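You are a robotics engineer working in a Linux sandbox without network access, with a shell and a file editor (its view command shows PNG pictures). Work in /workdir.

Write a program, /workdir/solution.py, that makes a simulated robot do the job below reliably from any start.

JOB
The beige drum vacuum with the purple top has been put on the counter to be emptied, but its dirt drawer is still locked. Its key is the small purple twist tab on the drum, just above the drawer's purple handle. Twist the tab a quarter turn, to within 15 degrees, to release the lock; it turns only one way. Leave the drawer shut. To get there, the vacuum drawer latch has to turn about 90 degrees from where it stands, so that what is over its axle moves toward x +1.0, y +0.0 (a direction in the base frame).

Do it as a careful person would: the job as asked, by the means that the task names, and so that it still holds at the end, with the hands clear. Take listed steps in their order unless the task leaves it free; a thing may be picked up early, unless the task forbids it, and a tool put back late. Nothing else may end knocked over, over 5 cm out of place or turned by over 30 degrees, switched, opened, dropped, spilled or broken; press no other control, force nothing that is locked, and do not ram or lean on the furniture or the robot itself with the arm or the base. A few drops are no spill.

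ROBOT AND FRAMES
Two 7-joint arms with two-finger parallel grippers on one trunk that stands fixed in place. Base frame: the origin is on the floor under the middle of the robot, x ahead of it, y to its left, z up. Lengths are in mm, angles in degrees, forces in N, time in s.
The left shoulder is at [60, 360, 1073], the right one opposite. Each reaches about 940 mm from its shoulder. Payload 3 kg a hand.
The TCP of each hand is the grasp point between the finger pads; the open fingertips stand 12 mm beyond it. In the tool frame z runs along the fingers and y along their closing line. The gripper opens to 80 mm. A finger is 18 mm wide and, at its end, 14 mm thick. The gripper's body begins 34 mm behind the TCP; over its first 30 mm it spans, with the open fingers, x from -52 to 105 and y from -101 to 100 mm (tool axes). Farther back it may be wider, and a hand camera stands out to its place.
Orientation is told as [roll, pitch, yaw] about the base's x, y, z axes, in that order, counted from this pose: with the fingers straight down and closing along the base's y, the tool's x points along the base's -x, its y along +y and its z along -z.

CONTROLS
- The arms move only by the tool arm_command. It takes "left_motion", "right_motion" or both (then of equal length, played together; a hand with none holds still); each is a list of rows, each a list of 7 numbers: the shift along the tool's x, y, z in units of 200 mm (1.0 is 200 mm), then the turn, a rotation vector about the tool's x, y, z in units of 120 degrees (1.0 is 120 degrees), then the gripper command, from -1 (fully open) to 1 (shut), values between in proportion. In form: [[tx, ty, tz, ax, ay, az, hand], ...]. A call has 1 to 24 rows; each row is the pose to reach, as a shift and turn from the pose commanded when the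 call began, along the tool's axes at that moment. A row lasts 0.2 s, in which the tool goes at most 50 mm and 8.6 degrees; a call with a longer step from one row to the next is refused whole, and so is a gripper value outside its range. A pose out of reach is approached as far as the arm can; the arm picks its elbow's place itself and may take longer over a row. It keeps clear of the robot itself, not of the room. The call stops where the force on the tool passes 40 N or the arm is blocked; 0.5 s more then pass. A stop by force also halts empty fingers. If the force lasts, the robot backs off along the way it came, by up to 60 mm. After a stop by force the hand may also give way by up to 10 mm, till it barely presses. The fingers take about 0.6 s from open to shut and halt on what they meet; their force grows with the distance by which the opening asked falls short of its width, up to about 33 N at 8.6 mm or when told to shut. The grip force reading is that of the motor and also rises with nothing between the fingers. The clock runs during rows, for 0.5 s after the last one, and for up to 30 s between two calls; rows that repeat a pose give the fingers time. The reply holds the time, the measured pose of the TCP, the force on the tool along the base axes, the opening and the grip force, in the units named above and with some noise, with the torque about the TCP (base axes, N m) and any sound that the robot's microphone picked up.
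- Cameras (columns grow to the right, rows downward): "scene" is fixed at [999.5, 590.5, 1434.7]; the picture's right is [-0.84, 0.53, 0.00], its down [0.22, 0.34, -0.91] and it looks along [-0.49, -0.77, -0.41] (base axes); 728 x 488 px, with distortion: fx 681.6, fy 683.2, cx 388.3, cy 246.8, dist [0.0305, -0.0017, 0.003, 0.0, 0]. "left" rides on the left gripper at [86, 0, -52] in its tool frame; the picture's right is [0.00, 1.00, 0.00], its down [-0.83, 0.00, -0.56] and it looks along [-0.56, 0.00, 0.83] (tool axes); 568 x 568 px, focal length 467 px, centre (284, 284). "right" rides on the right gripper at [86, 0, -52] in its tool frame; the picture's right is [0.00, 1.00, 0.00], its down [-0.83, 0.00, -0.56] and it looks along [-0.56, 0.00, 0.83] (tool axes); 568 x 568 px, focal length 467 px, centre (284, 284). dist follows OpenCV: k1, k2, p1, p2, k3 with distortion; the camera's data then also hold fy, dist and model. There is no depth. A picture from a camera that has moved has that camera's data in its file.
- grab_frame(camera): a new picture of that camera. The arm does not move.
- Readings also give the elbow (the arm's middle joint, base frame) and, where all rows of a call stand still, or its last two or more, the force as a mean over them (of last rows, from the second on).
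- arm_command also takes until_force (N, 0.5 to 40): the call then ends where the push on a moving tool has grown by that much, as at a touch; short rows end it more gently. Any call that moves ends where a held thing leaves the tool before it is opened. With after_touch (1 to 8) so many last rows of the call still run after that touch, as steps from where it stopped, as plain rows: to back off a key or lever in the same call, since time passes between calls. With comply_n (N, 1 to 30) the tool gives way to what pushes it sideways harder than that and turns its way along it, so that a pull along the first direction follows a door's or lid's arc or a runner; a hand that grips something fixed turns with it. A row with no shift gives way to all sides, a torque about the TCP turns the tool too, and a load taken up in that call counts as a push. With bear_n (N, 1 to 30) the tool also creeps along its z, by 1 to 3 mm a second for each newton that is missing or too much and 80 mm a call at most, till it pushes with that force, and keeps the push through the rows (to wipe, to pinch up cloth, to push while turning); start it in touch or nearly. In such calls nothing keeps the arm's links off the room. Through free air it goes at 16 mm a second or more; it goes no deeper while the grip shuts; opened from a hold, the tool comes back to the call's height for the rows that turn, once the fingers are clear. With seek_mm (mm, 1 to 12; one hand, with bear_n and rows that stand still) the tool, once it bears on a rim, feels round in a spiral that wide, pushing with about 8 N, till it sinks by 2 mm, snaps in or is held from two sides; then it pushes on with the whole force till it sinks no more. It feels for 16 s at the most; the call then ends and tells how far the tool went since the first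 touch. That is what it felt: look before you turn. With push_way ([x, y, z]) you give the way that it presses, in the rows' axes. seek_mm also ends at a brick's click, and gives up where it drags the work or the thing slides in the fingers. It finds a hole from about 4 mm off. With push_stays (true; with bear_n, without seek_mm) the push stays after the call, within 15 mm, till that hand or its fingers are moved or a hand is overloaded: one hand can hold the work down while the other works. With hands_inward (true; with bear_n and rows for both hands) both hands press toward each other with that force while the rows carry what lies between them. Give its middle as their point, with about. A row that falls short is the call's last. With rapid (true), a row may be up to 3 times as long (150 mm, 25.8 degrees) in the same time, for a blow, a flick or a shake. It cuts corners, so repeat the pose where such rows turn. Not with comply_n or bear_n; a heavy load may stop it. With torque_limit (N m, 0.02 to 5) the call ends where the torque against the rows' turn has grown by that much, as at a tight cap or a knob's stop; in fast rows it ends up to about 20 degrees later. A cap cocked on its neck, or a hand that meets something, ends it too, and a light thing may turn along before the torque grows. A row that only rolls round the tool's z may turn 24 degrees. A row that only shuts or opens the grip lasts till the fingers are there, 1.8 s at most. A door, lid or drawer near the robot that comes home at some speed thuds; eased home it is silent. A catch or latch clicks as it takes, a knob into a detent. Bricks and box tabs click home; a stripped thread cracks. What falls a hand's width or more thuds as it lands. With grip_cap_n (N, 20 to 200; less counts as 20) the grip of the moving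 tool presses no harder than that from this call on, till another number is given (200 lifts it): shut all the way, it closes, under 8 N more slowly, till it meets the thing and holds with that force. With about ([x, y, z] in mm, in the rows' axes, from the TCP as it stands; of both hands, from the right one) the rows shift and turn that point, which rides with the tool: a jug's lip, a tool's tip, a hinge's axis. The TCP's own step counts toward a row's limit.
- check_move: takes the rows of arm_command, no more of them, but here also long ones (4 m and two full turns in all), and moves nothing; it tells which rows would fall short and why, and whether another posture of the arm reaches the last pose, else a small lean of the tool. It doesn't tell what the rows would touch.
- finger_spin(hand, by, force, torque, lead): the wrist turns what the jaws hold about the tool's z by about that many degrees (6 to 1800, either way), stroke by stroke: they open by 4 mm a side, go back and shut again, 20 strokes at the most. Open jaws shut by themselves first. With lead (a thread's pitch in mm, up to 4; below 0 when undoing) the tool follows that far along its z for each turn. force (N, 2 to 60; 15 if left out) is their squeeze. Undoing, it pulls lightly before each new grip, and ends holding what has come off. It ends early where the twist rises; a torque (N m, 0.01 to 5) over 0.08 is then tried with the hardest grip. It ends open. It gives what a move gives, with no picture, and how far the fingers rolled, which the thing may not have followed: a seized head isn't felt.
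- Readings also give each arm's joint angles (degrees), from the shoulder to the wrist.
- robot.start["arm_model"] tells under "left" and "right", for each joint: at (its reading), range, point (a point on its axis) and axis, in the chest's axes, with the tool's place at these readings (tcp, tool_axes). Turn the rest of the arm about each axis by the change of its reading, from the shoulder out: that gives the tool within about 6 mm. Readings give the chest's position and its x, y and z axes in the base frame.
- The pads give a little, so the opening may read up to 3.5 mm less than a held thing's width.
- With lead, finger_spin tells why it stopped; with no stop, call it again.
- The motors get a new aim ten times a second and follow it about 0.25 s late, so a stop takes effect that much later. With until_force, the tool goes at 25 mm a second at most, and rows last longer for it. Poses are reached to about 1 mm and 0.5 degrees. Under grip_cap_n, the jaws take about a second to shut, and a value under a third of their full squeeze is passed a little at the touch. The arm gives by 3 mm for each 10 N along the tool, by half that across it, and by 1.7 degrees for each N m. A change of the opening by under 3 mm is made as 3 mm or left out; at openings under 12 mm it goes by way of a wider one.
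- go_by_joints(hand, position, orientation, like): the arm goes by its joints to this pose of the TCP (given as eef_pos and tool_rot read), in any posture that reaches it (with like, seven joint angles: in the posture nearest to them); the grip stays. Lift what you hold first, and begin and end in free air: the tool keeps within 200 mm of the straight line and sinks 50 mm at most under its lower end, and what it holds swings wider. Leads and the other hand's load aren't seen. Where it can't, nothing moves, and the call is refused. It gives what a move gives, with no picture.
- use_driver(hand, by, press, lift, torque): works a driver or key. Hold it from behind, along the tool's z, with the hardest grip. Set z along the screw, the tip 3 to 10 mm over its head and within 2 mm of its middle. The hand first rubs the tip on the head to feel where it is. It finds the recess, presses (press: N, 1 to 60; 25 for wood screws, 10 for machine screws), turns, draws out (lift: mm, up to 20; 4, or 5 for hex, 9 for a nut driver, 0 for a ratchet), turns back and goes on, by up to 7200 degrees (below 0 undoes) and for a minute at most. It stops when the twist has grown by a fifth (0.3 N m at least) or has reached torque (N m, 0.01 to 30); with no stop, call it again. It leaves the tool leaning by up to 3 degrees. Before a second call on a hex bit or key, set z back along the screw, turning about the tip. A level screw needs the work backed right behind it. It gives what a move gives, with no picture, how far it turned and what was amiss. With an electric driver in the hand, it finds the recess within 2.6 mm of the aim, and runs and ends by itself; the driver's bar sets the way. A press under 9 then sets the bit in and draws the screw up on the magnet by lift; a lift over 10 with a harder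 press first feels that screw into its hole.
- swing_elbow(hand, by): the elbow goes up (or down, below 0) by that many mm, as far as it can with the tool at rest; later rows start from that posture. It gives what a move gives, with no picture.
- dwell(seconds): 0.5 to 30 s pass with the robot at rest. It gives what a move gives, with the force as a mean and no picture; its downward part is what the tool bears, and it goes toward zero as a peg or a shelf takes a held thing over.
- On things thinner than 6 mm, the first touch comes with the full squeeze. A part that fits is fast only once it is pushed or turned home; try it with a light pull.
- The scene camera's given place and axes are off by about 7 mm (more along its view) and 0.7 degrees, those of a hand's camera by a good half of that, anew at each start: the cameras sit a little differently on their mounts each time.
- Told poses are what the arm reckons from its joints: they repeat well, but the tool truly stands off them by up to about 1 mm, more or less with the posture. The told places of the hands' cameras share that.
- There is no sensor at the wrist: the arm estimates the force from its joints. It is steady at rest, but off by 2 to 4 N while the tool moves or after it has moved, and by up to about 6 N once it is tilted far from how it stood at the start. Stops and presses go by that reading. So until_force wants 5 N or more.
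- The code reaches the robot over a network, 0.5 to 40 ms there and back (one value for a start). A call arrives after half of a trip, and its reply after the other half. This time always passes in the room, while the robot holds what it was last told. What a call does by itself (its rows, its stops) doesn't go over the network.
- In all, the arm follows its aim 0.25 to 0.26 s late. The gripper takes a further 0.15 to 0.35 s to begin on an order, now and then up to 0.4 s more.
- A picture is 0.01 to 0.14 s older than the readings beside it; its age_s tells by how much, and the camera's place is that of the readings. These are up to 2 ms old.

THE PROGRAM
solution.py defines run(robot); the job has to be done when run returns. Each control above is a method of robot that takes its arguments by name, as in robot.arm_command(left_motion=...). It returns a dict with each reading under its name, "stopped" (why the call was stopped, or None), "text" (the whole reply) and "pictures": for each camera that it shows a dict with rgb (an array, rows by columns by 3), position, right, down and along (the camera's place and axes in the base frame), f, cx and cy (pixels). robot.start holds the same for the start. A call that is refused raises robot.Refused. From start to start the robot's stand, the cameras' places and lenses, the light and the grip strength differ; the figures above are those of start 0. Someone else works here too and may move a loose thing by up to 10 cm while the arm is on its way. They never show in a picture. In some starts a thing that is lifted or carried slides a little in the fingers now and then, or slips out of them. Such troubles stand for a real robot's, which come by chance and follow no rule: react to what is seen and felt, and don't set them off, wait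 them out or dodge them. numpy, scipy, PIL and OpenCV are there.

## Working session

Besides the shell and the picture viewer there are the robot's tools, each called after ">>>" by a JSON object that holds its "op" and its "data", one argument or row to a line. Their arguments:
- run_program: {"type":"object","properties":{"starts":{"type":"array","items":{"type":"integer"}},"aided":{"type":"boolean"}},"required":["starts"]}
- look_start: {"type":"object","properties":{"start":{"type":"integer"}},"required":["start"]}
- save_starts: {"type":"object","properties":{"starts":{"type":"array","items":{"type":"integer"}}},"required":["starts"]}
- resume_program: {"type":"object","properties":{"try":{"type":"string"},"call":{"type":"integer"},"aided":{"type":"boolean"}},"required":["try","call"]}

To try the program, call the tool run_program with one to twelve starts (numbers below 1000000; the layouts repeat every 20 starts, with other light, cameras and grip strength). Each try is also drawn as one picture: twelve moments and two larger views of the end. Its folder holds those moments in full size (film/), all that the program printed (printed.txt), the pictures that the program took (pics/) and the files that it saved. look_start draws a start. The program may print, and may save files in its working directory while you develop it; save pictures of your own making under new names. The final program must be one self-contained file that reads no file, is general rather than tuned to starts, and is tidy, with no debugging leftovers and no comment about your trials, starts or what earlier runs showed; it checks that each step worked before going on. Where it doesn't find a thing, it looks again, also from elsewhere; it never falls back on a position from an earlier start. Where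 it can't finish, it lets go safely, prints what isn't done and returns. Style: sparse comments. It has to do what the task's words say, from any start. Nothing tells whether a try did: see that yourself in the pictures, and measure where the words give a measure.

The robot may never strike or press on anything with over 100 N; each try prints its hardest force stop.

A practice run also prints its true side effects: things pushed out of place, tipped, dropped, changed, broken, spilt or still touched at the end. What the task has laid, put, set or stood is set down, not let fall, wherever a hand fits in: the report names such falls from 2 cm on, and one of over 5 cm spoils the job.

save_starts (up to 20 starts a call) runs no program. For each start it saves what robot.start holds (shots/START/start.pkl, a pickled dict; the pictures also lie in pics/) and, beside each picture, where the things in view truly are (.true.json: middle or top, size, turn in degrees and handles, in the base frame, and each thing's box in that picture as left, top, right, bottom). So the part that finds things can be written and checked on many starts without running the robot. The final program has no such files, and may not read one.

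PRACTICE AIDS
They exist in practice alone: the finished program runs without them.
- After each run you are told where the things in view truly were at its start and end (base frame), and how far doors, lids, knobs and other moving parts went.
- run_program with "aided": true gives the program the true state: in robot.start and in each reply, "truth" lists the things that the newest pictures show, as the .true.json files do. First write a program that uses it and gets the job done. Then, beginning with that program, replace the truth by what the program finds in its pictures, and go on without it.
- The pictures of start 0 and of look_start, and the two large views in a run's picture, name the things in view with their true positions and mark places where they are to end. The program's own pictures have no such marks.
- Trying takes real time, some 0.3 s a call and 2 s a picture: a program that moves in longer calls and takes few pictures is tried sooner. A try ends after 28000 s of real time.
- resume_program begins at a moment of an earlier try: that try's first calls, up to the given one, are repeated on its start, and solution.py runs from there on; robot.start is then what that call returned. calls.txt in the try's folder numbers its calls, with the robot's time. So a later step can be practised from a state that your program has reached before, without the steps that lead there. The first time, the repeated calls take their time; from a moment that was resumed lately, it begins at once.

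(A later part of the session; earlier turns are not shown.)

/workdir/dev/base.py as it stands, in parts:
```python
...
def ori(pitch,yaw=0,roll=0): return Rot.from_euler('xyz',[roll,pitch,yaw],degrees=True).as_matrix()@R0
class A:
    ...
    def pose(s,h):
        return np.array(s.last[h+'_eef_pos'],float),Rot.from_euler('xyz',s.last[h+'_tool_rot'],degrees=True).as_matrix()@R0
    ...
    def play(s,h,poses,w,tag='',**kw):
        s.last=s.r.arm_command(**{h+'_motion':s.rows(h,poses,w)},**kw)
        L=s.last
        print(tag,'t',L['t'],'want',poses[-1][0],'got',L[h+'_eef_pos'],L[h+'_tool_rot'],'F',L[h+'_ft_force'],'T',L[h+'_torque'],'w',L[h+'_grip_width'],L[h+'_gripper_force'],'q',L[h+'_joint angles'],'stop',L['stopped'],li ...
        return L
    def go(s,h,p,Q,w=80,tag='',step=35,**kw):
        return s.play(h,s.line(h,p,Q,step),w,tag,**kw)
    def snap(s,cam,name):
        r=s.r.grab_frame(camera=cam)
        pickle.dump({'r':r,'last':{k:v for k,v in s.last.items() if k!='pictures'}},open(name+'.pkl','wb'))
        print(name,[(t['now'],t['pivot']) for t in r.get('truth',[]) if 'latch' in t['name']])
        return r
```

View /workdir/runs/003_start0/film.png

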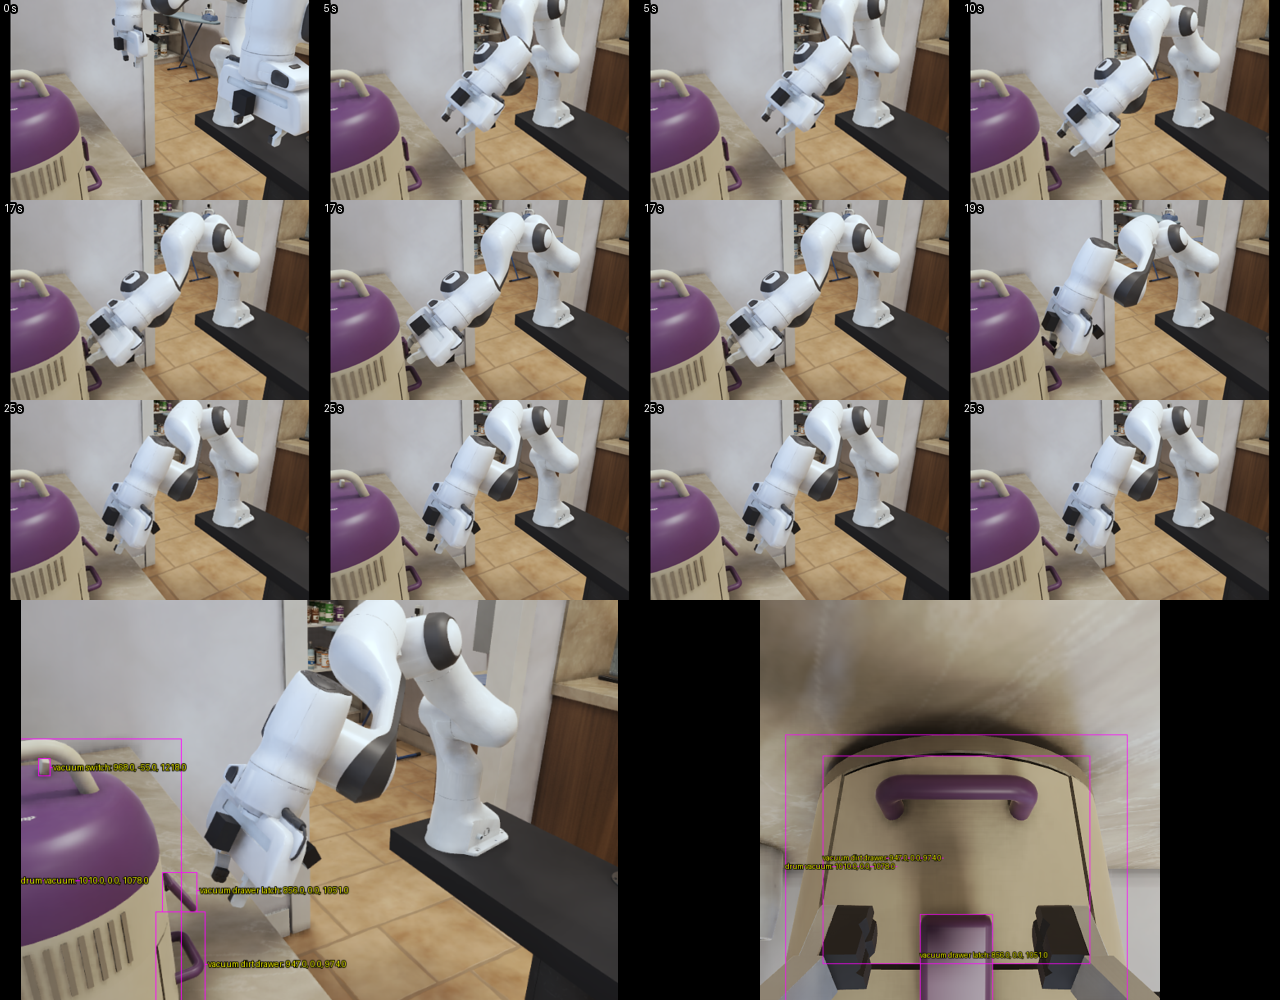

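```bash
cd /workdir/runs/003_start0; python - <<'E'
import pickle
from PIL import Image
M=Image.new('RGB',(568*3,568*2))
for k,n in enumerate(['far','mid','near','side','grip','t30']):
    d=pickle.load(open(n+'.pkl','rb'));p=d['r']['pictures']['right']
    M.paste(Image.fromarray(p['rgb']),((k%3)*568,(k//3)*568))
M.save('/workdir/pics/v.png')
print(d['r'].keys()); print(d['r']['text'][:1500]); print(d['last'].keys())
E
```

```text
dict_keys(['stopped', 'text', 'taken', 'truth', 'pictures'])
taken
dict_keys(['stopped', 'text', 't', 'left_eef_pos', 'left_tool_rot', 'left_ft_force', 'left_torque', 'left_grip_width', 'left_gripper_force', 'left_joint angles', 'left_elbow', 'right_eef_pos', 'right_tool_rot', 'right_ft_force', 'right_torque', 'right_grip_width', 'right_gripper_force', 'right_joint angles', 'right_elbow', "right joints allow a turn about the tool's z of", 'chest position', 'chest axes', 'stops so far', 'truth'])
```

View /workdir/pics/v.png

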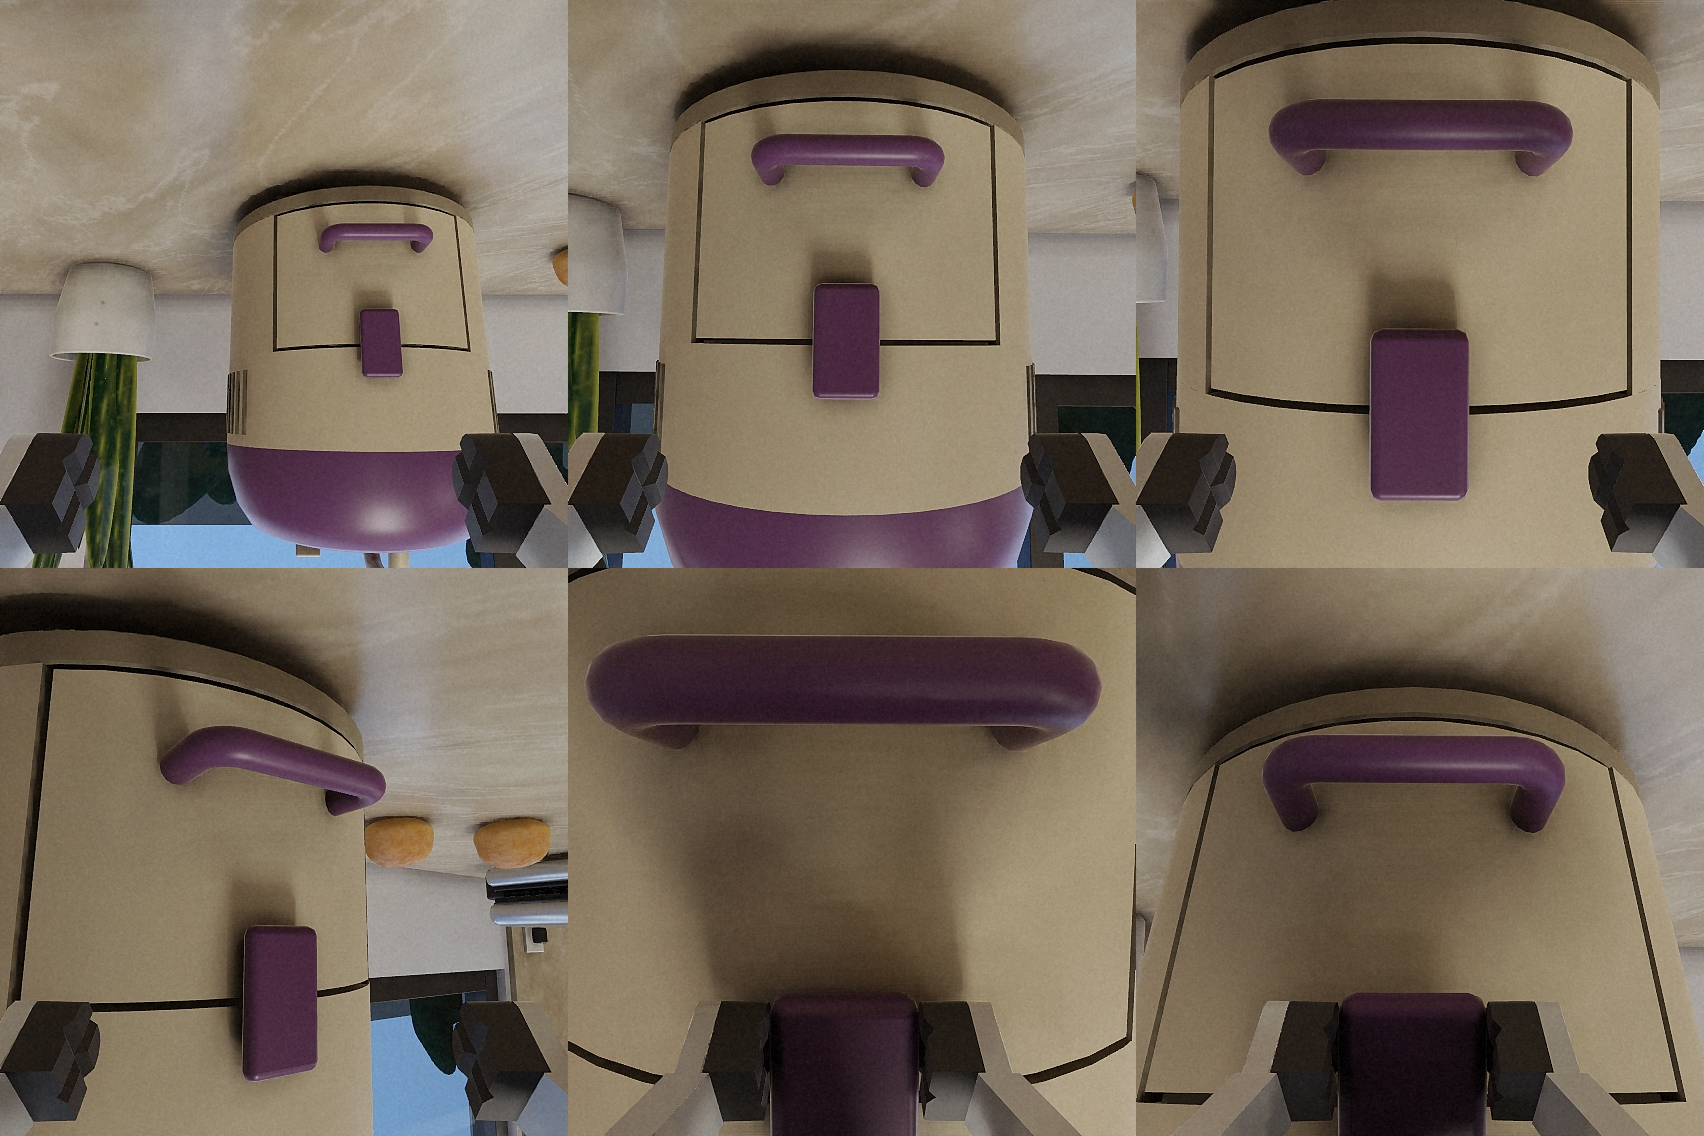

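```bash
cd /workdir; cat dev/base.py > solution.py; cat >> solution.py <<'E'
def run(robot):
    a=A(robot)
    l=[t for t in robot.start['truth'] if 'latch' in t['name']][0]
    P=np.array(l['pivot'])
    p,Q=a.pose('left')
    a.go('left',[500,420,1230],Q)
    h='right'
    a.go(h,[580,-60,1150],ori(-45));a.snap(h,'far')
    a.go(h,P+[-90,0,10],ori(-55));a.snap(h,'v0')
    a.go(h,P+[-70,-45,5],ori(-45,35));a.snap(h,'v1')
    a.go(h,P+[-70,0,-10],ori(-30,0));a.snap(h,'v2')
    a.go(h,P+[-70,25,5],ori(-45,-20));a.snap(h,'v3')
    a.go(h,P+[-50,0,0],ori(-60));a.snap(h,'v4')
    G=P+[-9,0,-38]
    a.go(h,G+[-25,0,0],ori(-60),w=50)
    L=a.go(h,G,ori(-60),w=50,step=4,tag='in')
    L=a.play(h,[(G,ori(-60))],0,grip_cap_n=20,tag='shut')
    Q=ori(-60)
    def arc(th,k): 
        return P+Rot.from_euler('y',th,degrees=True).apply(G-P),Rot.from_euler('y',th*k,degrees=True).as_matrix()@Q
    for s in range(0,90,15):
        L=a.play(h,[arc(t,1/3) for t in range(s+3,s+16,3)],0,tag='turn');a.snap(h,f't{s+15}')
    a.snap('scene','t90S')
    p,Q=a.pose(h)
    a.play(h,[(p,Q)],60,tag='open')
    a.go(h,p+[-50,0,0],Q,w=60)
    a.go(h,P+[-110,0,20],ori(-35));a.snap(h,'e0')
    a.go(h,P+[-90,-60,10],ori(-45,35));a.snap(h,'e1')
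    a.go(h,P+[-100,0,-20],ori(-60));a.snap(h,'e2')
    robot.dwell(seconds=10);a.snap('scene','endS')
E
```

```text
(no output)
```

>>> {"op": "run_program", "data": {
  "starts": [0,4],
  "aided": true
}}

```text
start 0: the program ran to its end; ended at 45 s after 39 calls; force stops 0; side effects: none; picture: runs/004_start0/film.png
truly, at the start (base frame, mm): vacuum drawer latch middle [867.0, 0.0, 1047.0], turned to -0.0 degrees (shut 0.0, open 100.0); vacuum switch middle [968.0, -55.0, 1218.0], turned to -0.0 degrees (shut 0.0, open 36.0)
truly, at the end (base frame, mm): vacuum drawer latch middle [845.0, 2.0, 1074.0], turned to 93.5 degrees (shut 0.0, open 100.0); vacuum dirt drawer middle [947.0, 1.0, 974.0], slid to 0.0 (shut 0.0, open 200.0); drum vacuum middle [1010.0, 1.0, 1078.0], turned -90.0 degrees; vacuum switch middle [967.0, -54.0, 1218.0], turned to -0.0 degrees (shut 0.0, open 36.0)
truly, parts that move: vacuum drawer latch turns from 0 (shut) to 100 (open) degrees: -0 at the start, -0 to 93.5 on the way, 93.5 at the end; vacuum switch turns from 0 (shut) to 36 (open) degrees: -0 at the start, -0 to -0 on the way, -0 at the end; vacuum dirt drawer slides from 0 (shut) to 200 (open) mm: 0 at the start, 0 to 0 on the way, 0 at the end
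F [4.8, -1.4, 1.1] T [0.46, 0.35, 0.12] w 32.0 18.6 q [13.2, 48.4, 18.2, 68.2, -75.8, 29.5, 77.1] stop None [] [12.2]
t15 [(12.3, [869.0, 0.0, 1071.0])]
turn t 20.4 want [ 842.2    0.  1042.6] got [841.8, 0.0, 1039.9] [0.0, -50.0, -0.1] F [5.1, -1.8, -4.3] T [0.35, 0.4, 0.09] w 32.0 19.3 q [9.9, 47.3, 24.1, 69.9, -71.2, 33.5, 71.0] stop None [] [27.6]
t30 [(27.6, [869.0, 0.0, 1071.0])]
turn t 21.9 want [ 835.8    0.  1050.5] got [833.4, -0.2, 1048.9] [0.0, -44.5, 0.0] F [-5.3, -4.1, -11.3] T [0.17, 0.19, -0.01] w 31.7 18.9 q [7.9, 46.6, 28.2, 69.9, -63.9, 38.2, 63.2] stop None [] [44.1]
t45 [(44.1, [869.0, 0.0, 1071.0])]
turn t 23.4 want [ 831.6    0.  1059.8] got [830.9, 0.2, 1060.7] [0.1, -40.1, -0.1] F [-6.0, -4.9, -9.6] T [0.43, 0.4, -0.03] w 31.7 18.1 q [7.1, 47.1, 31.3, 67.2, -58.1, 43.4, 56.9] stop None [] [57.1]
t60 [(57.1, [871.0, 0.0, 1074.0])]
turn t 25.0 want [ 830.     0.  1069.9] got [829.2, 0.2, 1070.9] [0.1, -35.2, -0.1] F [-9.1, -5.2, -7.9] T [-0.02, 0.2, -0.05] w 32.0 18.9 q [7.2, 48.6, 33.8, 62.5, -52.9, 50.0, 50.9] stop None [] [70.0]
t75 [(70.0, [872.0, 0.0, 1075.0])]
turn t 26.5 want [ 831.    0. 1080.] got [829.7, 0.9, 1082.8] [0.1, -29.9, -0.2] F [-12.6, -5.8, -4.8] T [0.03, 0.11, -0.34] w 31.7 18.2 q [9.0, 51.8, 35.5, 53.8, -48.3, 58.6, 44.9] stop None [] [84.2]
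t90 [(84.2, [873.0, 1.0, 1076.0])]
t90S [(84.2, [873.0, 1.0, 1076.0])]
open t 28.4 want [ 829.7    0.9 1082.8] got [829.5, 1.4, 1083.1] [0.2, -29.9, -0.4] F [0.4, -1.9, 1.1] T [0.17, 0.06, 0.07] w 60.1 0.0 q [9.0, 51.6, 35.5, 53.9, -48.2, 58.5, 45.1] stop None [] [93.5]
 t 29.3 want [ 779.7    0.9 1082.8] got [783.1, -0.6, 1082.8] [-0.2, -30.6, 0.2] F [0.5, -2.3, 0.0] T [0.4, 0.0, 0.04] w 60.1 0.0 q [3.6, 40.3, 36.4, 73.8, -48.3, 51.7, 51.6] stop None [] [93.5]
 t 30.5 want [ 759.    0. 1091.] got [759.5, -0.1, 1091.2] [-0.1, -34.8, 0.1] F [0.6, -1.2, -0.4] T [0.21, 0.13, 0.16] w 79.9 0.1 q [2.3, 33.9, 35.5, 83.3, -51.3, 45.9, 57.6] stop None [] [93.5]
e0 [(93.5, [869.0, 1.0, 1071.0])]
 t 32.5 want [ 779.  -60. 1081.] got [778.6, -58.9, 1081.3] [0.0, -45.3, 35.0] F [0.9, 0.2, 1.0] T [0.04, -0.02, 0.07] w 79.9 0.1 q [-24.0, 39.7, 53.1, 96.2, -46.6, 17.5, 14.3] stop None [] [93.5]
e1 [(93.5, [869.0, 1.0, 1071.0])]
 t 34.7 want [ 769.    0. 1051.] got [769.5, -1.0, 1050.9] [0.2, -60.0, -0.1] F [0.6, -1.9, 2.4] T [0.12, 0.14, 0.11] w 79.9 0.0 q [18.2, 31.5, 11.2, 90.6, -91.7, 26.7, 101.3] stop None [] [93.5]
e2 [(93.5, [869.0, 1.0, 1071.0])]
endS [(93.5, [869.0, 1.0, 1071.0])]

start 4: the program ran to its end; ended at 46 s after 39 calls; force stops 0; side effects: none; picture: runs/004_start4/film.png
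truly, at the start (base frame, mm): vacuum drawer latch middle [818.0, -50.0, 1047.0], turned to -0.0 degrees (shut 0.0, open 100.0); vacuum switch middle [918.0, -105.0, 1218.0], turned to -0.0 degrees (shut 0.0, open 36.0); drum vacuum middle [960.0, -50.0, 1078.0], turned -90.0 degrees; vacuum dirt drawer middle [897.0, -50.0, 974.0], slid to 0.0 (shut 0.0, open 200.0)
truly, at the end (base frame, mm): vacuum drawer latch middle [795.0, -51.0, 1070.0], turned to 84.2 degrees (shut 0.0, open 100.0); vacuum dirt drawer middle [897.0, -50.0, 974.0], slid to 0.0 (shut 0.0, open 200.0); drum vacuum middle [959.0, -50.0, 1078.0], turned -90.0 degrees; vacuum switch middle [917.0, -105.0, 1218.0], turned to -0.0 degrees (shut 0.0, open 36.0)
truly, parts that move: vacuum drawer latch turns from 0 (shut) to 100 (open) degrees: -0 at the start, -0 to 84.2 on the way, 84.2 at the end; vacuum switch turns from 0 (shut) to 36 (open) degrees: -0 at the start, -0 to -0 on the way, -0 at the end; vacuum dirt drawer slides from 0 (shut) to 200 (open) mm: 0 at the start, 0 to 0 on the way, 0 at the end
.8, 36.3, 24.9, 88.3, -89.1, 27.0, 90.0] stop None [] [13.8]
t15 [(13.9, [819.0, -50.0, 1071.0])]
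turn t 21.1 want [ 792.2  -50.  1042.6] got [791.2, -48.8, 1040.2] [-0.1, -50.0, 0.1] F [4.7, 8.5, -8.1] T [0.1, 0.19, -0.36] w 32.0 20.0 q [0.6, 35.0, 27.9, 90.1, -79.6, 28.8, 81.1] stop None [] [29.4]
t30 [(29.5, [819.0, -50.0, 1071.0])]
turn t 22.7 want [ 785.8  -50.  1050.5] got [783.8, -50.7, 1047.3] [-0.2, -44.8, 0.5] F [-0.9, 4.8, -12.6] T [0.12, 0.31, -0.23] w 32.0 19.9 q [-2.2, 34.2, 31.8, 90.8, -70.0, 31.6, 71.7] stop None [] [43.3]
t45 [(43.3, [818.0, -51.0, 1071.0])]
turn t 24.3 want [ 781.6  -50.  1059.8] got [780.6, -50.6, 1061.0] [-0.4, -40.0, 0.1] F [-6.7, 2.9, -9.6] T [-0.12, 0.28, -0.16] w 32.0 20.1 q [-4.0, 34.0, 35.4, 89.3, -61.4, 36.7, 63.6] stop None [] [58.0]
t60 [(58.0, [821.0, -51.0, 1074.0])]
turn t 25.9 want [ 780.   -50.  1069.9] got [779.6, -50.6, 1072.2] [0.0, -34.8, 0.0] F [-7.6, 2.3, -6.6] T [-0.31, 0.17, -0.25] w 32.0 20.0 q [-5.4, 34.9, 38.8, 86.3, -54.0, 42.3, 56.1] stop None [] [70.3]
t75 [(70.3, [822.0, -51.0, 1076.0])]
turn t 27.5 want [ 781.  -50. 1080.] got [780.2, -50.7, 1079.9] [0.0, -30.1, -0.1] F [-10.3, 0.5, -5.4] T [-0.2, 0.18, -0.19] w 32.0 20.5 q [-5.6, 36.5, 40.8, 82.2, -48.8, 48.4, 50.8] stop None [] [79.1]
t90 [(79.3, [823.0, -51.0, 1076.0])]
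t90S [(79.4, [822.0, -51.0, 1076.0])]
open t 29.3 want [ 780.2  -50.7 1079.9] got [780.1, -50.8, 1079.5] [0.0, -30.2, -0.1] F [0.8, 0.9, 0.3] T [-0.04, -0.04, -0.25] w 60.0 0.1 q [-5.6, 36.4, 40.7, 82.4, -48.8, 48.2, 50.9] stop None [] [84.2]
 t 30.4 want [ 730.2  -50.7 1079.9] got [734.3, -51.7, 1084.2] [0.8, -30.6, -1.0] F [1.8, -0.1, 1.1] T [0.19, 0.08, -0.34] w 60.0 0.0 q [-9.3, 27.7, 42.3, 94.6, -46.9, 43.7, 55.0] stop None [] [84.2]
 t 31.6 want [ 709.  -50. 1091.] got [709.2, -49.5, 1089.8] [-0.1, -35.0, -0.2] F [2.2, -1.1, -0.5] T [0.26, -0.01, -0.25] w 80.0 0.1 q [-9.7, 21.8, 41.4, 102.1, -50.4, 38.4, 60.3] stop None [] [84.2]
e0 [(84.2, [818.0, -51.0, 1071.0])]
 t 33.8 want [ 729. -110. 1081.] got [729.2, -110.2, 1081.8] [0.2, -45.0, 35.2] F [2.9, 1.8, -0.2] T [-0.16, 0.06, -0.21] w 80.0 0.1 q [-39.4, 31.8, 61.6, 111.9, -43.4, 11.9, 11.7] stop None [] [84.2]
e1 [(84.2, [818.0, -51.0, 1071.0])]
 t 35.9 want [ 719.  -50. 1051.] got [719.3, -50.0, 1051.2] [-0.1, -60.0, 0.1] F [3.5, -0.5, 1.0] T [0.23, -0.05, -0.36] w 80.0 0.0 q [18.1, 20.4, 7.6, 105.7, -99.9, 23.4, 111.5] stop None [] [84.2]
e2 [(84.2, [818.0, -51.0, 1071.0])]
endS [(84.2, [818.0, -51.0, 1071.0])]
```

```bash
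cd /workdir/runs; python - <<'E'
import pickle
from PIL import Image
M=Image.new('RGB',(568*3,568*3))
for k,(r,n) in enumerate([('004_start0','v1'),('004_start0','v2'),('004_start0','v4'),('004_start0','e0'),('004_start0','e1'),('004_start0','e2'),('004_start4','far'),('004_start4','v3'),('004_start4','e1')]):
    d=pickle.load(open(r+'/'+n+'.pkl','rb'));p=d['r']['pictures']['right']
    M.paste(Image.fromarray(p['rgb']),((k%3)*568,(k//3)*568))
M.save('/workdir/pics/v.png')
E
```

```text
(no output)
```

View /workdir/pics/v.png

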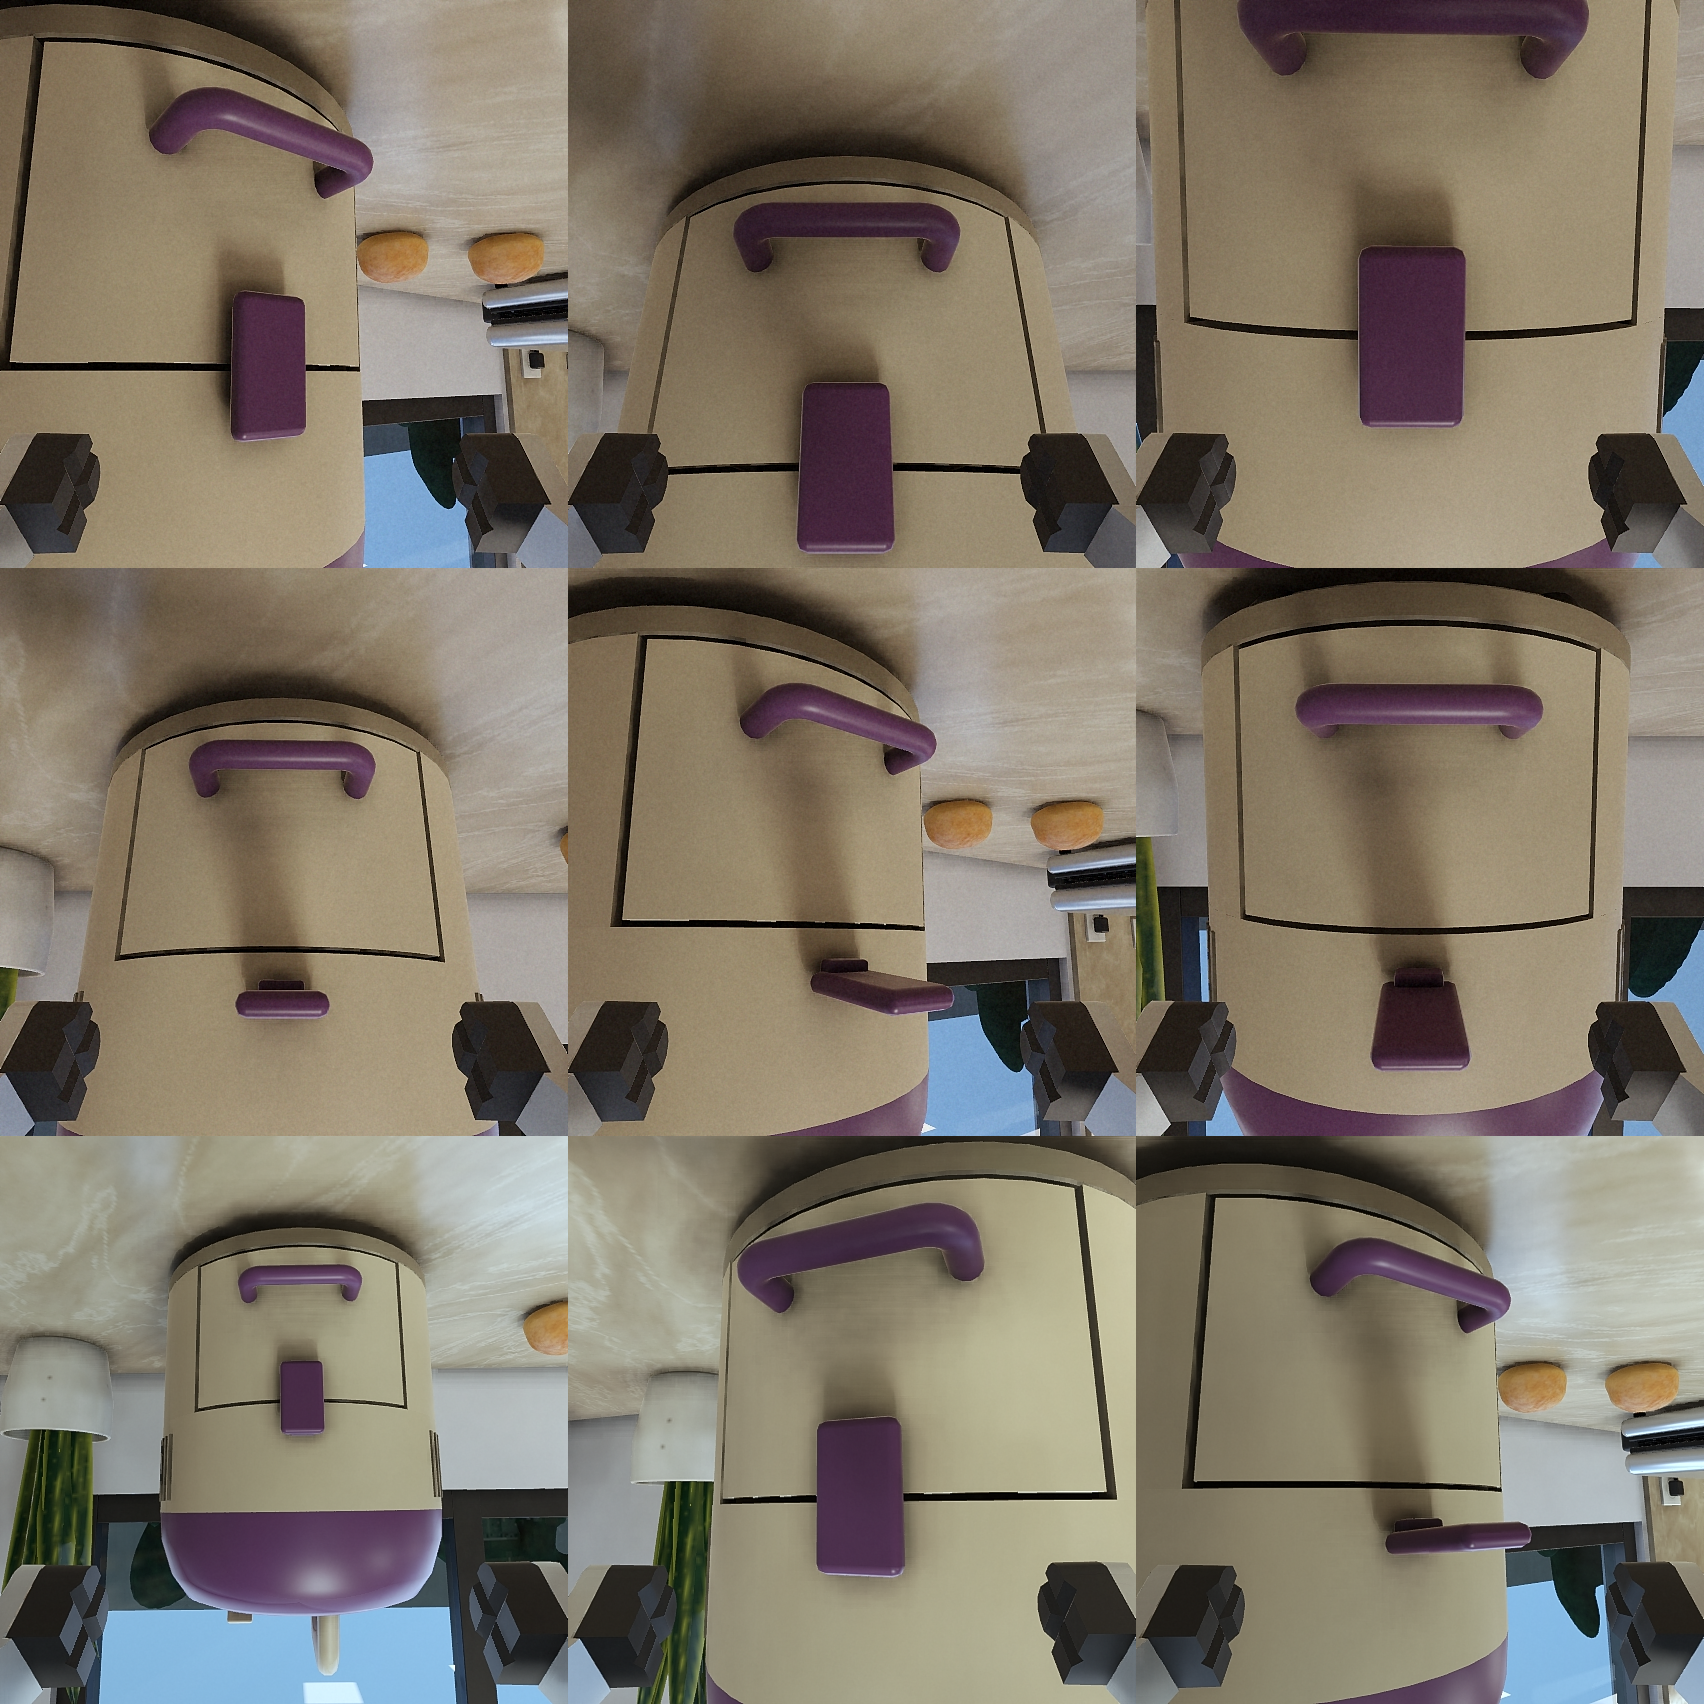

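```bash
cd /workdir; cat dev/base.py > solution.py; cat >> solution.py <<'E'
CAM=np.array([86,0,-52.]);AL=np.array([-.56,0,.828])
def view(T,pitch,yaw,roll,d):
    Q=ori(pitch,yaw)@Rot.from_rotvec(AL*np.radians(roll)).as_matrix()
    return T-Q@(CAM+AL*d),Q
def run(robot):
    a=A(robot)
    def piv():
        return np.array([t for t in a.last['truth'] if 'latch' in t['name']][0]['pivot'])
    p,Q=a.pose('left')
    a.go('left',[500,420,1230],Q)
    h='right'
    a.go(h,[560,-40,1150],ori(-45));a.last['truth']=a.snap(h,'far')['truth']
    P=piv()
    T=P+[0,0,-45]
    for k,v in enumerate([(-45,0,0,220),(-42,32,25,185),(-28,0,0,185),(-42,-22,-25,185),(-58,0,0,170)]):
        a.go(h,*view(T,*v));a.snap(h,f'v{k}')
    Q=ori(-60)
    for s in (0,30,60):
        P=piv()
        Rs=Rot.from_euler('y',s,degrees=True)
        G=P+Rs.apply([-10 if s==0 else -5,0,-38])
        a.go(h,G+[-30,0,0],Q,w=60)
        a.go(h,G,Q,w=60,step=5,tag='in');a.snap(h,f'in{s}')
        a.play(h,[(G,Q)],0,grip_cap_n=20,tag='shut')
        def arc(th): 
            R=Rot.from_euler('y',th,degrees=True)
            return P+R.apply(G-P),R.as_matrix()@Q
        a.play(h,[arc(t) for t in list(range(2,31,2))+[30]],0,tag='turn')
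        p,Q1=a.pose(h)
        a.play(h,[(p,Q1)],60,tag='open')
        a.go(h,p+[-40,0,0],Q1,w=60)
        a.go(h,*view(P+[-15,0,-30],-56,0,0,185));a.snap(h,f'c{s+30}')
    a.go(h,*view(P+[-15,0,-30],-50,25,0,200));a.snap(h,'e1')
E
```

```text
(no output)
```

>>> {"op": "run_program", "data": {
  "starts": [1,2,3,5,6,7,9,11,13,14,15,18],
  "aided": true
}}

```text
start 1: the program ran to its end; ended at 52 s after 42 calls; force stops 0; side effects: none; picture: runs/005_start1/film.png
truly, at the start (base frame, mm): vacuum drawer latch middle [817.0, -50.0, 1047.0], turned to -0.0 degrees (shut 0.0, open 100.0); vacuum switch middle [918.0, -105.0, 1218.0], turned to -0.0 degrees (shut 0.0, open 36.0); drum vacuum middle [960.0, -50.0, 1078.0], turned -90.0 degrees; vacuum dirt drawer middle [897.0, -50.0, 974.0], slid to 0.0 (shut 0.0, open 200.0)
truly, at the end (base frame, mm): vacuum drawer latch middle [795.0, -50.0, 1073.0], turned to 90.2 degrees (shut 0.0, open 100.0); vacuum dirt drawer middle [897.0, -50.0, 974.0], slid to 0.0 (shut 0.0, open 200.0); vacuum switch middle [917.0, -105.0, 1218.0], turned to -0.0 degrees (shut 0.0, open 36.0); drum vacuum middle [960.0, -50.0, 1078.0], turned -90.0 degrees; vacuum hose inlet middle [990.0, -112.0, 1215.0], turned to 0.0 degrees (shut -90.0, open 90.0)
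truly, parts that move: vacuum drawer latch turns from 0 (shut) to 100 (open) degrees: -0 at the start, -0 to 90.2 on the way, 90.2 at the end; vacuum switch turns from 0 (shut) to 36 (open) degrees: -0 at the start, -0 to -0 on the way, -0 at the end; vacuum dirt drawer slides from 0 (shut) to 200 (open) mm: 0 at the start, 0 to 0 on the way, 0 at the end; vacuum hose inlet turns from -90 (shut) to 90 (open) degrees: -0 at the start, -0 to -0 on the way, 0 at the end
, 0.1] F [-2.9, -2.8, -2.5] T [0.27, 0.01, 0.03] w 32.0 18.4 q [-5.5, 38.4, 40.4, 82.8, -50.8, 46.6, 52.1] stop None [] [59.8]
open t 34.6 want [ 783.3  -50.4 1055.9] got [783.3, -50.1, 1057.1] [0.1, -30.0, 0.1] F [-0.4, -0.6, 0.7] T [-0.09, 0.03, -0.14] w 60.0 0.1 q [-5.5, 38.4, 40.4, 82.7, -50.8, 46.6, 52.1] stop None [] [59.9]
 t 35.5 want [ 743.3  -50.4 1055.9] got [743.9, -50.9, 1055.0] [0.1, -30.2, 0.1] F [-0.7, -1.4, 0.6] T [-0.01, 0.2, 0.03] w 60.0 0.1 q [-8.3, 31.4, 41.3, 93.4, -50.1, 42.8, 55.8] stop None [] [59.9]
 t 37.2 want [ 710.3  -50.  1083. ] got [710.0, -49.2, 1084.1] [0.3, -55.6, -0.6] F [0.9, -0.1, 1.4] T [-0.18, 0.29, -0.2] w 80.0 0.1 q [-2.6, 18.8, 31.2, 107.2, -88.9, 28.0, 96.7] stop None [] [59.9]
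c60 [(59.9, [819.0, -50.0, 1071.0])]
 t 38.1 want [ 753.6  -50.  1056.3] got [754.2, -49.7, 1055.8] [-0.3, -60.2, 0.3] F [-0.6, -1.2, -0.4] T [-0.09, -0.15, 0.08] w 60.2 0.1 q [0.2, 27.5, 28.1, 99.1, -101.9, 28.9, 104.7] stop None [] [59.9]
in t 39.8 want [ 783.6  -50.  1056.3] got [783.0, -50.5, 1056.7] [-0.4, -60.2, 0.3] F [-0.3, -0.7, 0.3] T [0.03, -0.01, 0.09] w 60.2 0.0 q [0.6, 31.9, 27.6, 93.1, -100.0, 28.7, 100.4] stop None [] [59.9]
in60 [(59.9, [819.0, -50.0, 1071.0])]
shut t 41.8 want [ 783.6  -50.  1056.3] got [783.3, -50.1, 1055.4] [0.0, -59.4, 0.0] F [-2.1, -2.9, 0.8] T [0.04, 0.33, 0.27] w 32.0 18.9 q [0.4, 32.1, 27.8, 92.9, -98.6, 28.5, 99.2] stop None [] [59.9]
turn t 45.5 want [ 781.  -50. 1076.] got [780.3, -50.1, 1075.4] [0.1, -30.0, 0.0] F [-2.1, -2.1, -4.1] T [-0.19, 0.51, -0.05] w 32.0 18.5 q [-7.2, 37.7, 43.3, 82.3, -51.0, 48.9, 51.8] stop None [] [90.1]
open t 47.8 want [ 780.3  -50.1 1075.4] got [780.3, -50.1, 1074.9] [0.4, -30.7, -0.2] F [-0.1, 0.1, 0.0] T [0.0, 0.19, 0.03] w 60.0 0.0 q [-7.3, 37.4, 43.1, 83.0, -51.5, 47.8, 52.4] stop None [] [90.2]
 t 48.7 want [ 740.3  -50.1 1075.4] got [741.5, -50.0, 1077.7] [-0.1, -29.8, 0.1] F [0.9, -0.1, 0.9] T [0.04, 0.18, -0.06] w 60.0 0.2 q [-10.3, 30.8, 44.7, 92.2, -49.3, 46.1, 54.6] stop None [] [90.2]
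 t 50.2 want [ 710.3  -50.  1083. ] got [709.9, -49.8, 1083.1] [0.1, -56.2, -0.1] F [0.1, 0.2, 0.3] T [0.02, 0.13, 0.08] w 80.0 0.1 q [-2.9, 18.8, 31.5, 107.4, -90.6, 27.8, 97.9] stop None [] [90.2]
c90 [(90.2, [819.0, -50.0, 1071.0])]
 t 51.8 want [ 710.   -93.8 1094.1] got [710.0, -93.8, 1094.2] [-0.3, -49.7, 25.7] F [-0.3, 0.4, 1.1] T [-0.12, 0.01, -0.05] w 80.0 0.1 q [-25.8, 20.1, 45.0, 114.3, -58.1, 3.8, 42.0] stop None [] [90.2]
e1 [(90.2, [819.0, -50.0, 1071.0])]

start 2: the program ran to its end; ended at 52 s after 42 calls; force stops 0; side effects: none; picture: runs/005_start2/film.png
truly, at the start (base frame, mm): vacuum drawer latch middle [817.0, 0.0, 1047.0], turned to -0.0 degrees (shut 0.0, open 100.0); vacuum switch middle [918.0, -55.0, 1218.0], turned to -0.0 degrees (shut 0.0, open 36.0)
truly, at the end (base frame, mm): vacuum drawer latch middle [795.0, 0.0, 1072.0], turned to 89.1 degrees (shut 0.0, open 100.0); vacuum dirt drawer middle [897.0, 0.0, 974.0], slid to 0.0 (shut 0.0, open 200.0); vacuum switch middle [917.0, -55.0, 1218.0], turned to -0.0 degrees (shut 0.0, open 36.0); drum vacuum middle [960.0, 0.0, 1078.0], turned -90.0 degrees
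truly, parts that move: vacuum drawer latch turns from 0 (shut) to 100 (open) degrees: -0 at the start, -0 to 89.1 on the way, 89.1 at the end; vacuum switch turns from 0 (shut) to 36 (open) degrees: -0 at the start, -0 to -0 on the way, -0 at the end; vacuum dirt drawer slides from 0 (shut) to 200 (open) mm: 0 at the start, 0 to 0 on the way, 0 at the end
3.0, -0.1, 1056.4] [-0.1, -29.6, 0.1] F [-2.0, -1.0, -4.1] T [-0.06, 0.12, -0.02] w 31.8 18.8 q [2.3, 42.6, 38.2, 74.6, -50.9, 51.1, 53.4] stop None [] [59.9]
open t 34.9 want [ 783.    -0.1 1056.4] got [783.0, -0.1, 1056.5] [-0.1, -29.6, 0.1] F [1.8, 0.0, -2.1] T [0.02, 0.1, 0.01] w 59.8 0.0 q [2.3, 42.6, 38.2, 74.5, -50.9, 51.2, 53.3] stop None [] [60.0]
 t 36.0 want [ 743.    -0.1 1056.4] got [743.6, -0.6, 1056.9] [0.0, -29.8, 0.0] F [0.8, -0.8, -1.3] T [0.19, 0.09, 0.08] w 59.8 0.1 q [-0.4, 35.5, 39.0, 85.8, -50.5, 47.5, 57.6] stop None [] [60.0]
 t 37.6 want [ 710.3    0.  1083. ] got [710.3, -0.1, 1082.6] [0.4, -56.1, -0.2] F [0.8, -1.5, -1.4] T [0.08, 0.02, 0.29] w 79.8 0.1 q [6.8, 22.1, 26.5, 102.1, -86.9, 31.3, 96.4] stop None [] [60.0]
c60 [(60.0, [819.0, 0.0, 1071.0])]
 t 39.1 want [ 753.6    0.  1056.3] got [753.5, 0.8, 1056.1] [-0.3, -59.8, 0.0] F [1.9, -1.4, -0.3] T [0.02, -0.05, 0.25] w 59.8 0.2 q [9.3, 30.3, 23.5, 94.0, -96.0, 32.0, 101.8] stop None [] [60.0]
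in t 41.0 want [ 783.6    0.  1056.3] got [783.7, -0.1, 1056.9] [-0.2, -59.8, 0.4] F [0.7, -1.5, 0.1] T [-0.07, 0.09, 0.2] w 59.8 0.0 q [9.1, 35.0, 23.1, 87.3, -94.2, 30.9, 97.2] stop None [] [60.0]
in60 [(60.0, [819.0, 0.0, 1071.0])]
shut t 42.3 want [ 783.6    0.  1056.3] got [783.6, -0.0, 1056.6] [0.1, -60.5, -0.3] F [1.0, -0.9, 1.5] T [0.06, 0.03, 0.45] w 31.8 17.0 q [9.5, 34.9, 22.8, 87.4, -95.3, 31.3, 98.8] stop None [] [59.9]
turn t 46.1 want [ 781.    0. 1076.] got [780.4, -0.2, 1075.7] [-0.2, -29.7, 0.1] F [-0.7, 0.4, -2.3] T [-0.11, -0.09, 0.03] w 31.8 18.5 q [1.1, 42.0, 40.8, 73.8, -51.5, 53.5, 53.0] stop None [] [89.1]
open t 47.2 want [ 780.4   -0.2 1075.7] got [780.5, -0.2, 1075.7] [-0.2, -29.7, 0.1] F [0.2, 0.5, -2.9] T [-0.05, -0.07, 0.0] w 59.8 0.1 q [1.1, 42.0, 40.8, 73.8, -51.5, 53.4, 53.0] stop None [] [89.1]
 t 48.9 want [ 740.4   -0.2 1075.7] got [741.0, 0.6, 1075.7] [-0.2, -29.7, 0.1] F [-0.2, -1.1, -0.7] T [0.22, -0.03, 0.11] w 59.8 0.0 q [-1.9, 34.9, 41.8, 85.0, -50.6, 50.0, 57.0] stop None [] [89.1]
 t 50.5 want [ 710.3    0.  1083. ] got [710.7, -0.8, 1082.8] [0.4, -56.1, -0.1] F [0.5, -1.8, -0.8] T [0.13, 0.05, 0.22] w 79.8 0.1 q [4.6, 22.5, 29.1, 102.1, -87.7, 32.0, 96.5] stop None [] [89.1]
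c90 [(89.1, [819.0, 0.0, 1071.0])]
 t 52.2 want [ 710.   -43.8 1094.1] got [709.8, -43.1, 1093.5] [0.0, -50.2, 24.9] F [0.9, -1.1, -0.5] T [0.09, 0.04, 0.12] w 79.8 0.1 q [-16.0, 22.4, 40.1, 108.8, -65.5, 7.4, 52.5] stop None [] [89.1]
e1 [(89.1, [819.0, 0.0, 1071.0])]

start 3: the program ran to its end; ended at 49 s after 42 calls; force stops 0; side effects: none; picture: runs/005_start3/film.png
truly, at the start (base frame, mm): vacuum drawer latch middle [867.0, 0.0, 1047.0], turned to -0.0 degrees (shut 0.0, open 100.0)
truly, at the end (base frame, mm): vacuum drawer latch middle [845.0, 0.0, 1072.0], turned to 89.0 degrees (shut 0.0, open 100.0); vacuum dirt drawer middle [947.0, 0.0, 974.0], slid to 0.0 (shut 0.0, open 200.0); vacuum switch middle [968.0, -55.0, 1218.0], turned to -0.0 degrees (shut 0.0, open 36.0); drum vacuum middle [1010.0, 0.0, 1078.0], turned -90.0 degrees
truly, parts that move: vacuum drawer latch turns from 0 (shut) to 100 (open) degrees: -0 at the start, -0 to 89 on the way, 89 at the end; vacuum switch turns from 0 (shut) to 36 (open) degrees: -0 at the start, -0 to -0 on the way, -0 at the end; vacuum dirt drawer slides from 0 (shut) to 200 (open) mm: 0 at the start, 0 to 0 on the way, 0 at the end
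] got [833.7, 0.7, 1056.8] [0.1, -29.9, 0.2] F [2.8, 2.2, 3.1] T [-0.19, -0.04, 0.0] w 31.9 18.3 q [8.6, 53.2, 35.2, 55.0, -49.2, 56.1, 45.5] stop None [] [59.8]
open t 33.1 want [ 833.7    0.7 1056.8] got [832.6, 0.4, 1055.9] [0.1, -29.9, 0.2] F [-0.5, 0.0, 1.1] T [-0.16, -0.21, -0.28] w 59.9 0.0 q [8.4, 52.9, 35.2, 55.7, -49.2, 55.8, 45.7] stop None [] [59.8]
 t 34.2 want [ 793.7    0.7 1056.8] got [794.5, 0.6, 1057.2] [0.0, -30.1, -0.3] F [1.2, -0.3, 0.9] T [-0.11, -0.01, -0.17] w 59.9 0.1 q [3.2, 44.8, 38.2, 70.9, -51.8, 52.1, 52.8] stop None [] [59.8]
 t 35.7 want [ 760.3    0.  1083. ] got [760.3, -0.3, 1082.9] [-0.1, -56.0, 0.3] F [2.0, -0.7, 1.6] T [-0.18, 0.04, 0.02] w 79.9 0.0 q [7.9, 29.5, 24.7, 91.9, -84.1, 31.2, 89.6] stop None [] [59.8]
c60 [(59.8, [869.0, 0.0, 1071.0])]
 t 37.1 want [ 803.6    0.  1056.3] got [803.4, 0.3, 1056.3] [-0.3, -60.0, 0.3] F [-0.2, -0.2, -0.6] T [-0.1, -0.36, 0.09] w 60.0 0.0 q [10.6, 38.0, 21.1, 82.5, -92.0, 30.1, 94.4] stop None [] [59.8]
in t 39.1 want [ 833.6    0.  1056.3] got [833.2, -0.4, 1056.1] [-0.2, -60.0, 0.2] F [-1.1, -0.5, 0.2] T [-0.03, -0.13, -0.03] w 60.0 0.1 q [10.7, 43.4, 21.4, 74.7, -89.0, 30.0, 88.8] stop None [] [59.8]
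in60 [(59.8, [869.0, 0.0, 1071.0])]
shut t 40.3 want [ 833.6    0.  1056.3] got [833.6, 0.6, 1056.8] [0.5, -59.7, -0.3] F [2.2, -0.2, -0.1] T [-0.01, 0.03, 0.05] w 35.0 0.2 q [10.6, 43.6, 21.6, 74.4, -88.5, 30.0, 88.4] stop None [] [59.8]
turn t 44.0 want [ 831.    0. 1076.] got [831.0, 0.8, 1075.4] [0.0, -30.2, 0.2] F [3.2, 2.5, 2.0] T [-0.31, 0.0, 0.29] w 31.9 18.1 q [7.5, 52.6, 38.1, 54.6, -51.1, 58.0, 45.6] stop None [] [89.0]
open t 45.5 want [ 831.     0.8 1075.4] got [831.0, 0.8, 1075.3] [0.0, -30.2, 0.2] F [0.0, -1.5, 1.1] T [-0.2, 0.08, -0.01] w 59.9 0.0 q [7.5, 52.6, 38.1, 54.5, -51.1, 58.1, 45.6] stop None [] [89.0]
 t 46.4 want [ 791.     0.8 1075.4] got [791.5, 0.1, 1075.9] [0.0, -30.4, -0.3] F [0.3, -1.2, 2.4] T [0.09, 0.06, -0.21] w 59.9 0.0 q [2.9, 43.3, 38.8, 70.9, -51.0, 53.3, 52.2] stop None [] [89.0]
 t 47.9 want [ 760.3    0.  1083. ] got [759.9, -0.5, 1083.3] [0.1, -56.0, 0.1] F [-0.6, -1.1, 1.2] T [-0.23, -0.18, 0.01] w 79.9 0.0 q [7.7, 29.5, 25.0, 92.0, -84.2, 31.2, 89.8] stop None [] [89.0]
c90 [(89.0, [869.0, 0.0, 1071.0])]
 t 49.5 want [ 760.   -43.8 1094.1] got [760.1, -43.2, 1094.3] [0.2, -50.0, 24.9] F [0.5, 0.7, 3.4] T [-0.2, 0.14, -0.04] w 79.9 0.0 q [-15.3, 31.1, 41.5, 99.0, -61.3, 11.7, 43.3] stop None [] [89.0]
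e1 [(89.0, [869.0, 0.0, 1071.0])]

start 5: the program ran to its end; ended at 50 s after 42 calls; force stops 0; side effects: none; picture: runs/005_start5/film.png
truly, at the start (base frame, mm): vacuum drawer latch middle [817.0, 0.0, 1047.0], turned to -0.0 degrees (shut 0.0, open 100.0); vacuum switch middle [918.0, -55.0, 1218.0], turned to -0.0 degrees (shut 0.0, open 36.0)
truly, at the end (base frame, mm): vacuum drawer latch middle [795.0, 0.0, 1071.0], turned to 86.1 degrees (shut 0.0, open 100.0); vacuum dirt drawer middle [897.0, 0.0, 974.0], slid to 0.0 (shut 0.0, open 200.0); vacuum switch middle [918.0, -55.0, 1218.0], turned to -0.0 degrees (shut 0.0, open 36.0); drum vacuum middle [960.0, 0.0, 1078.0], turned -90.0 degrees
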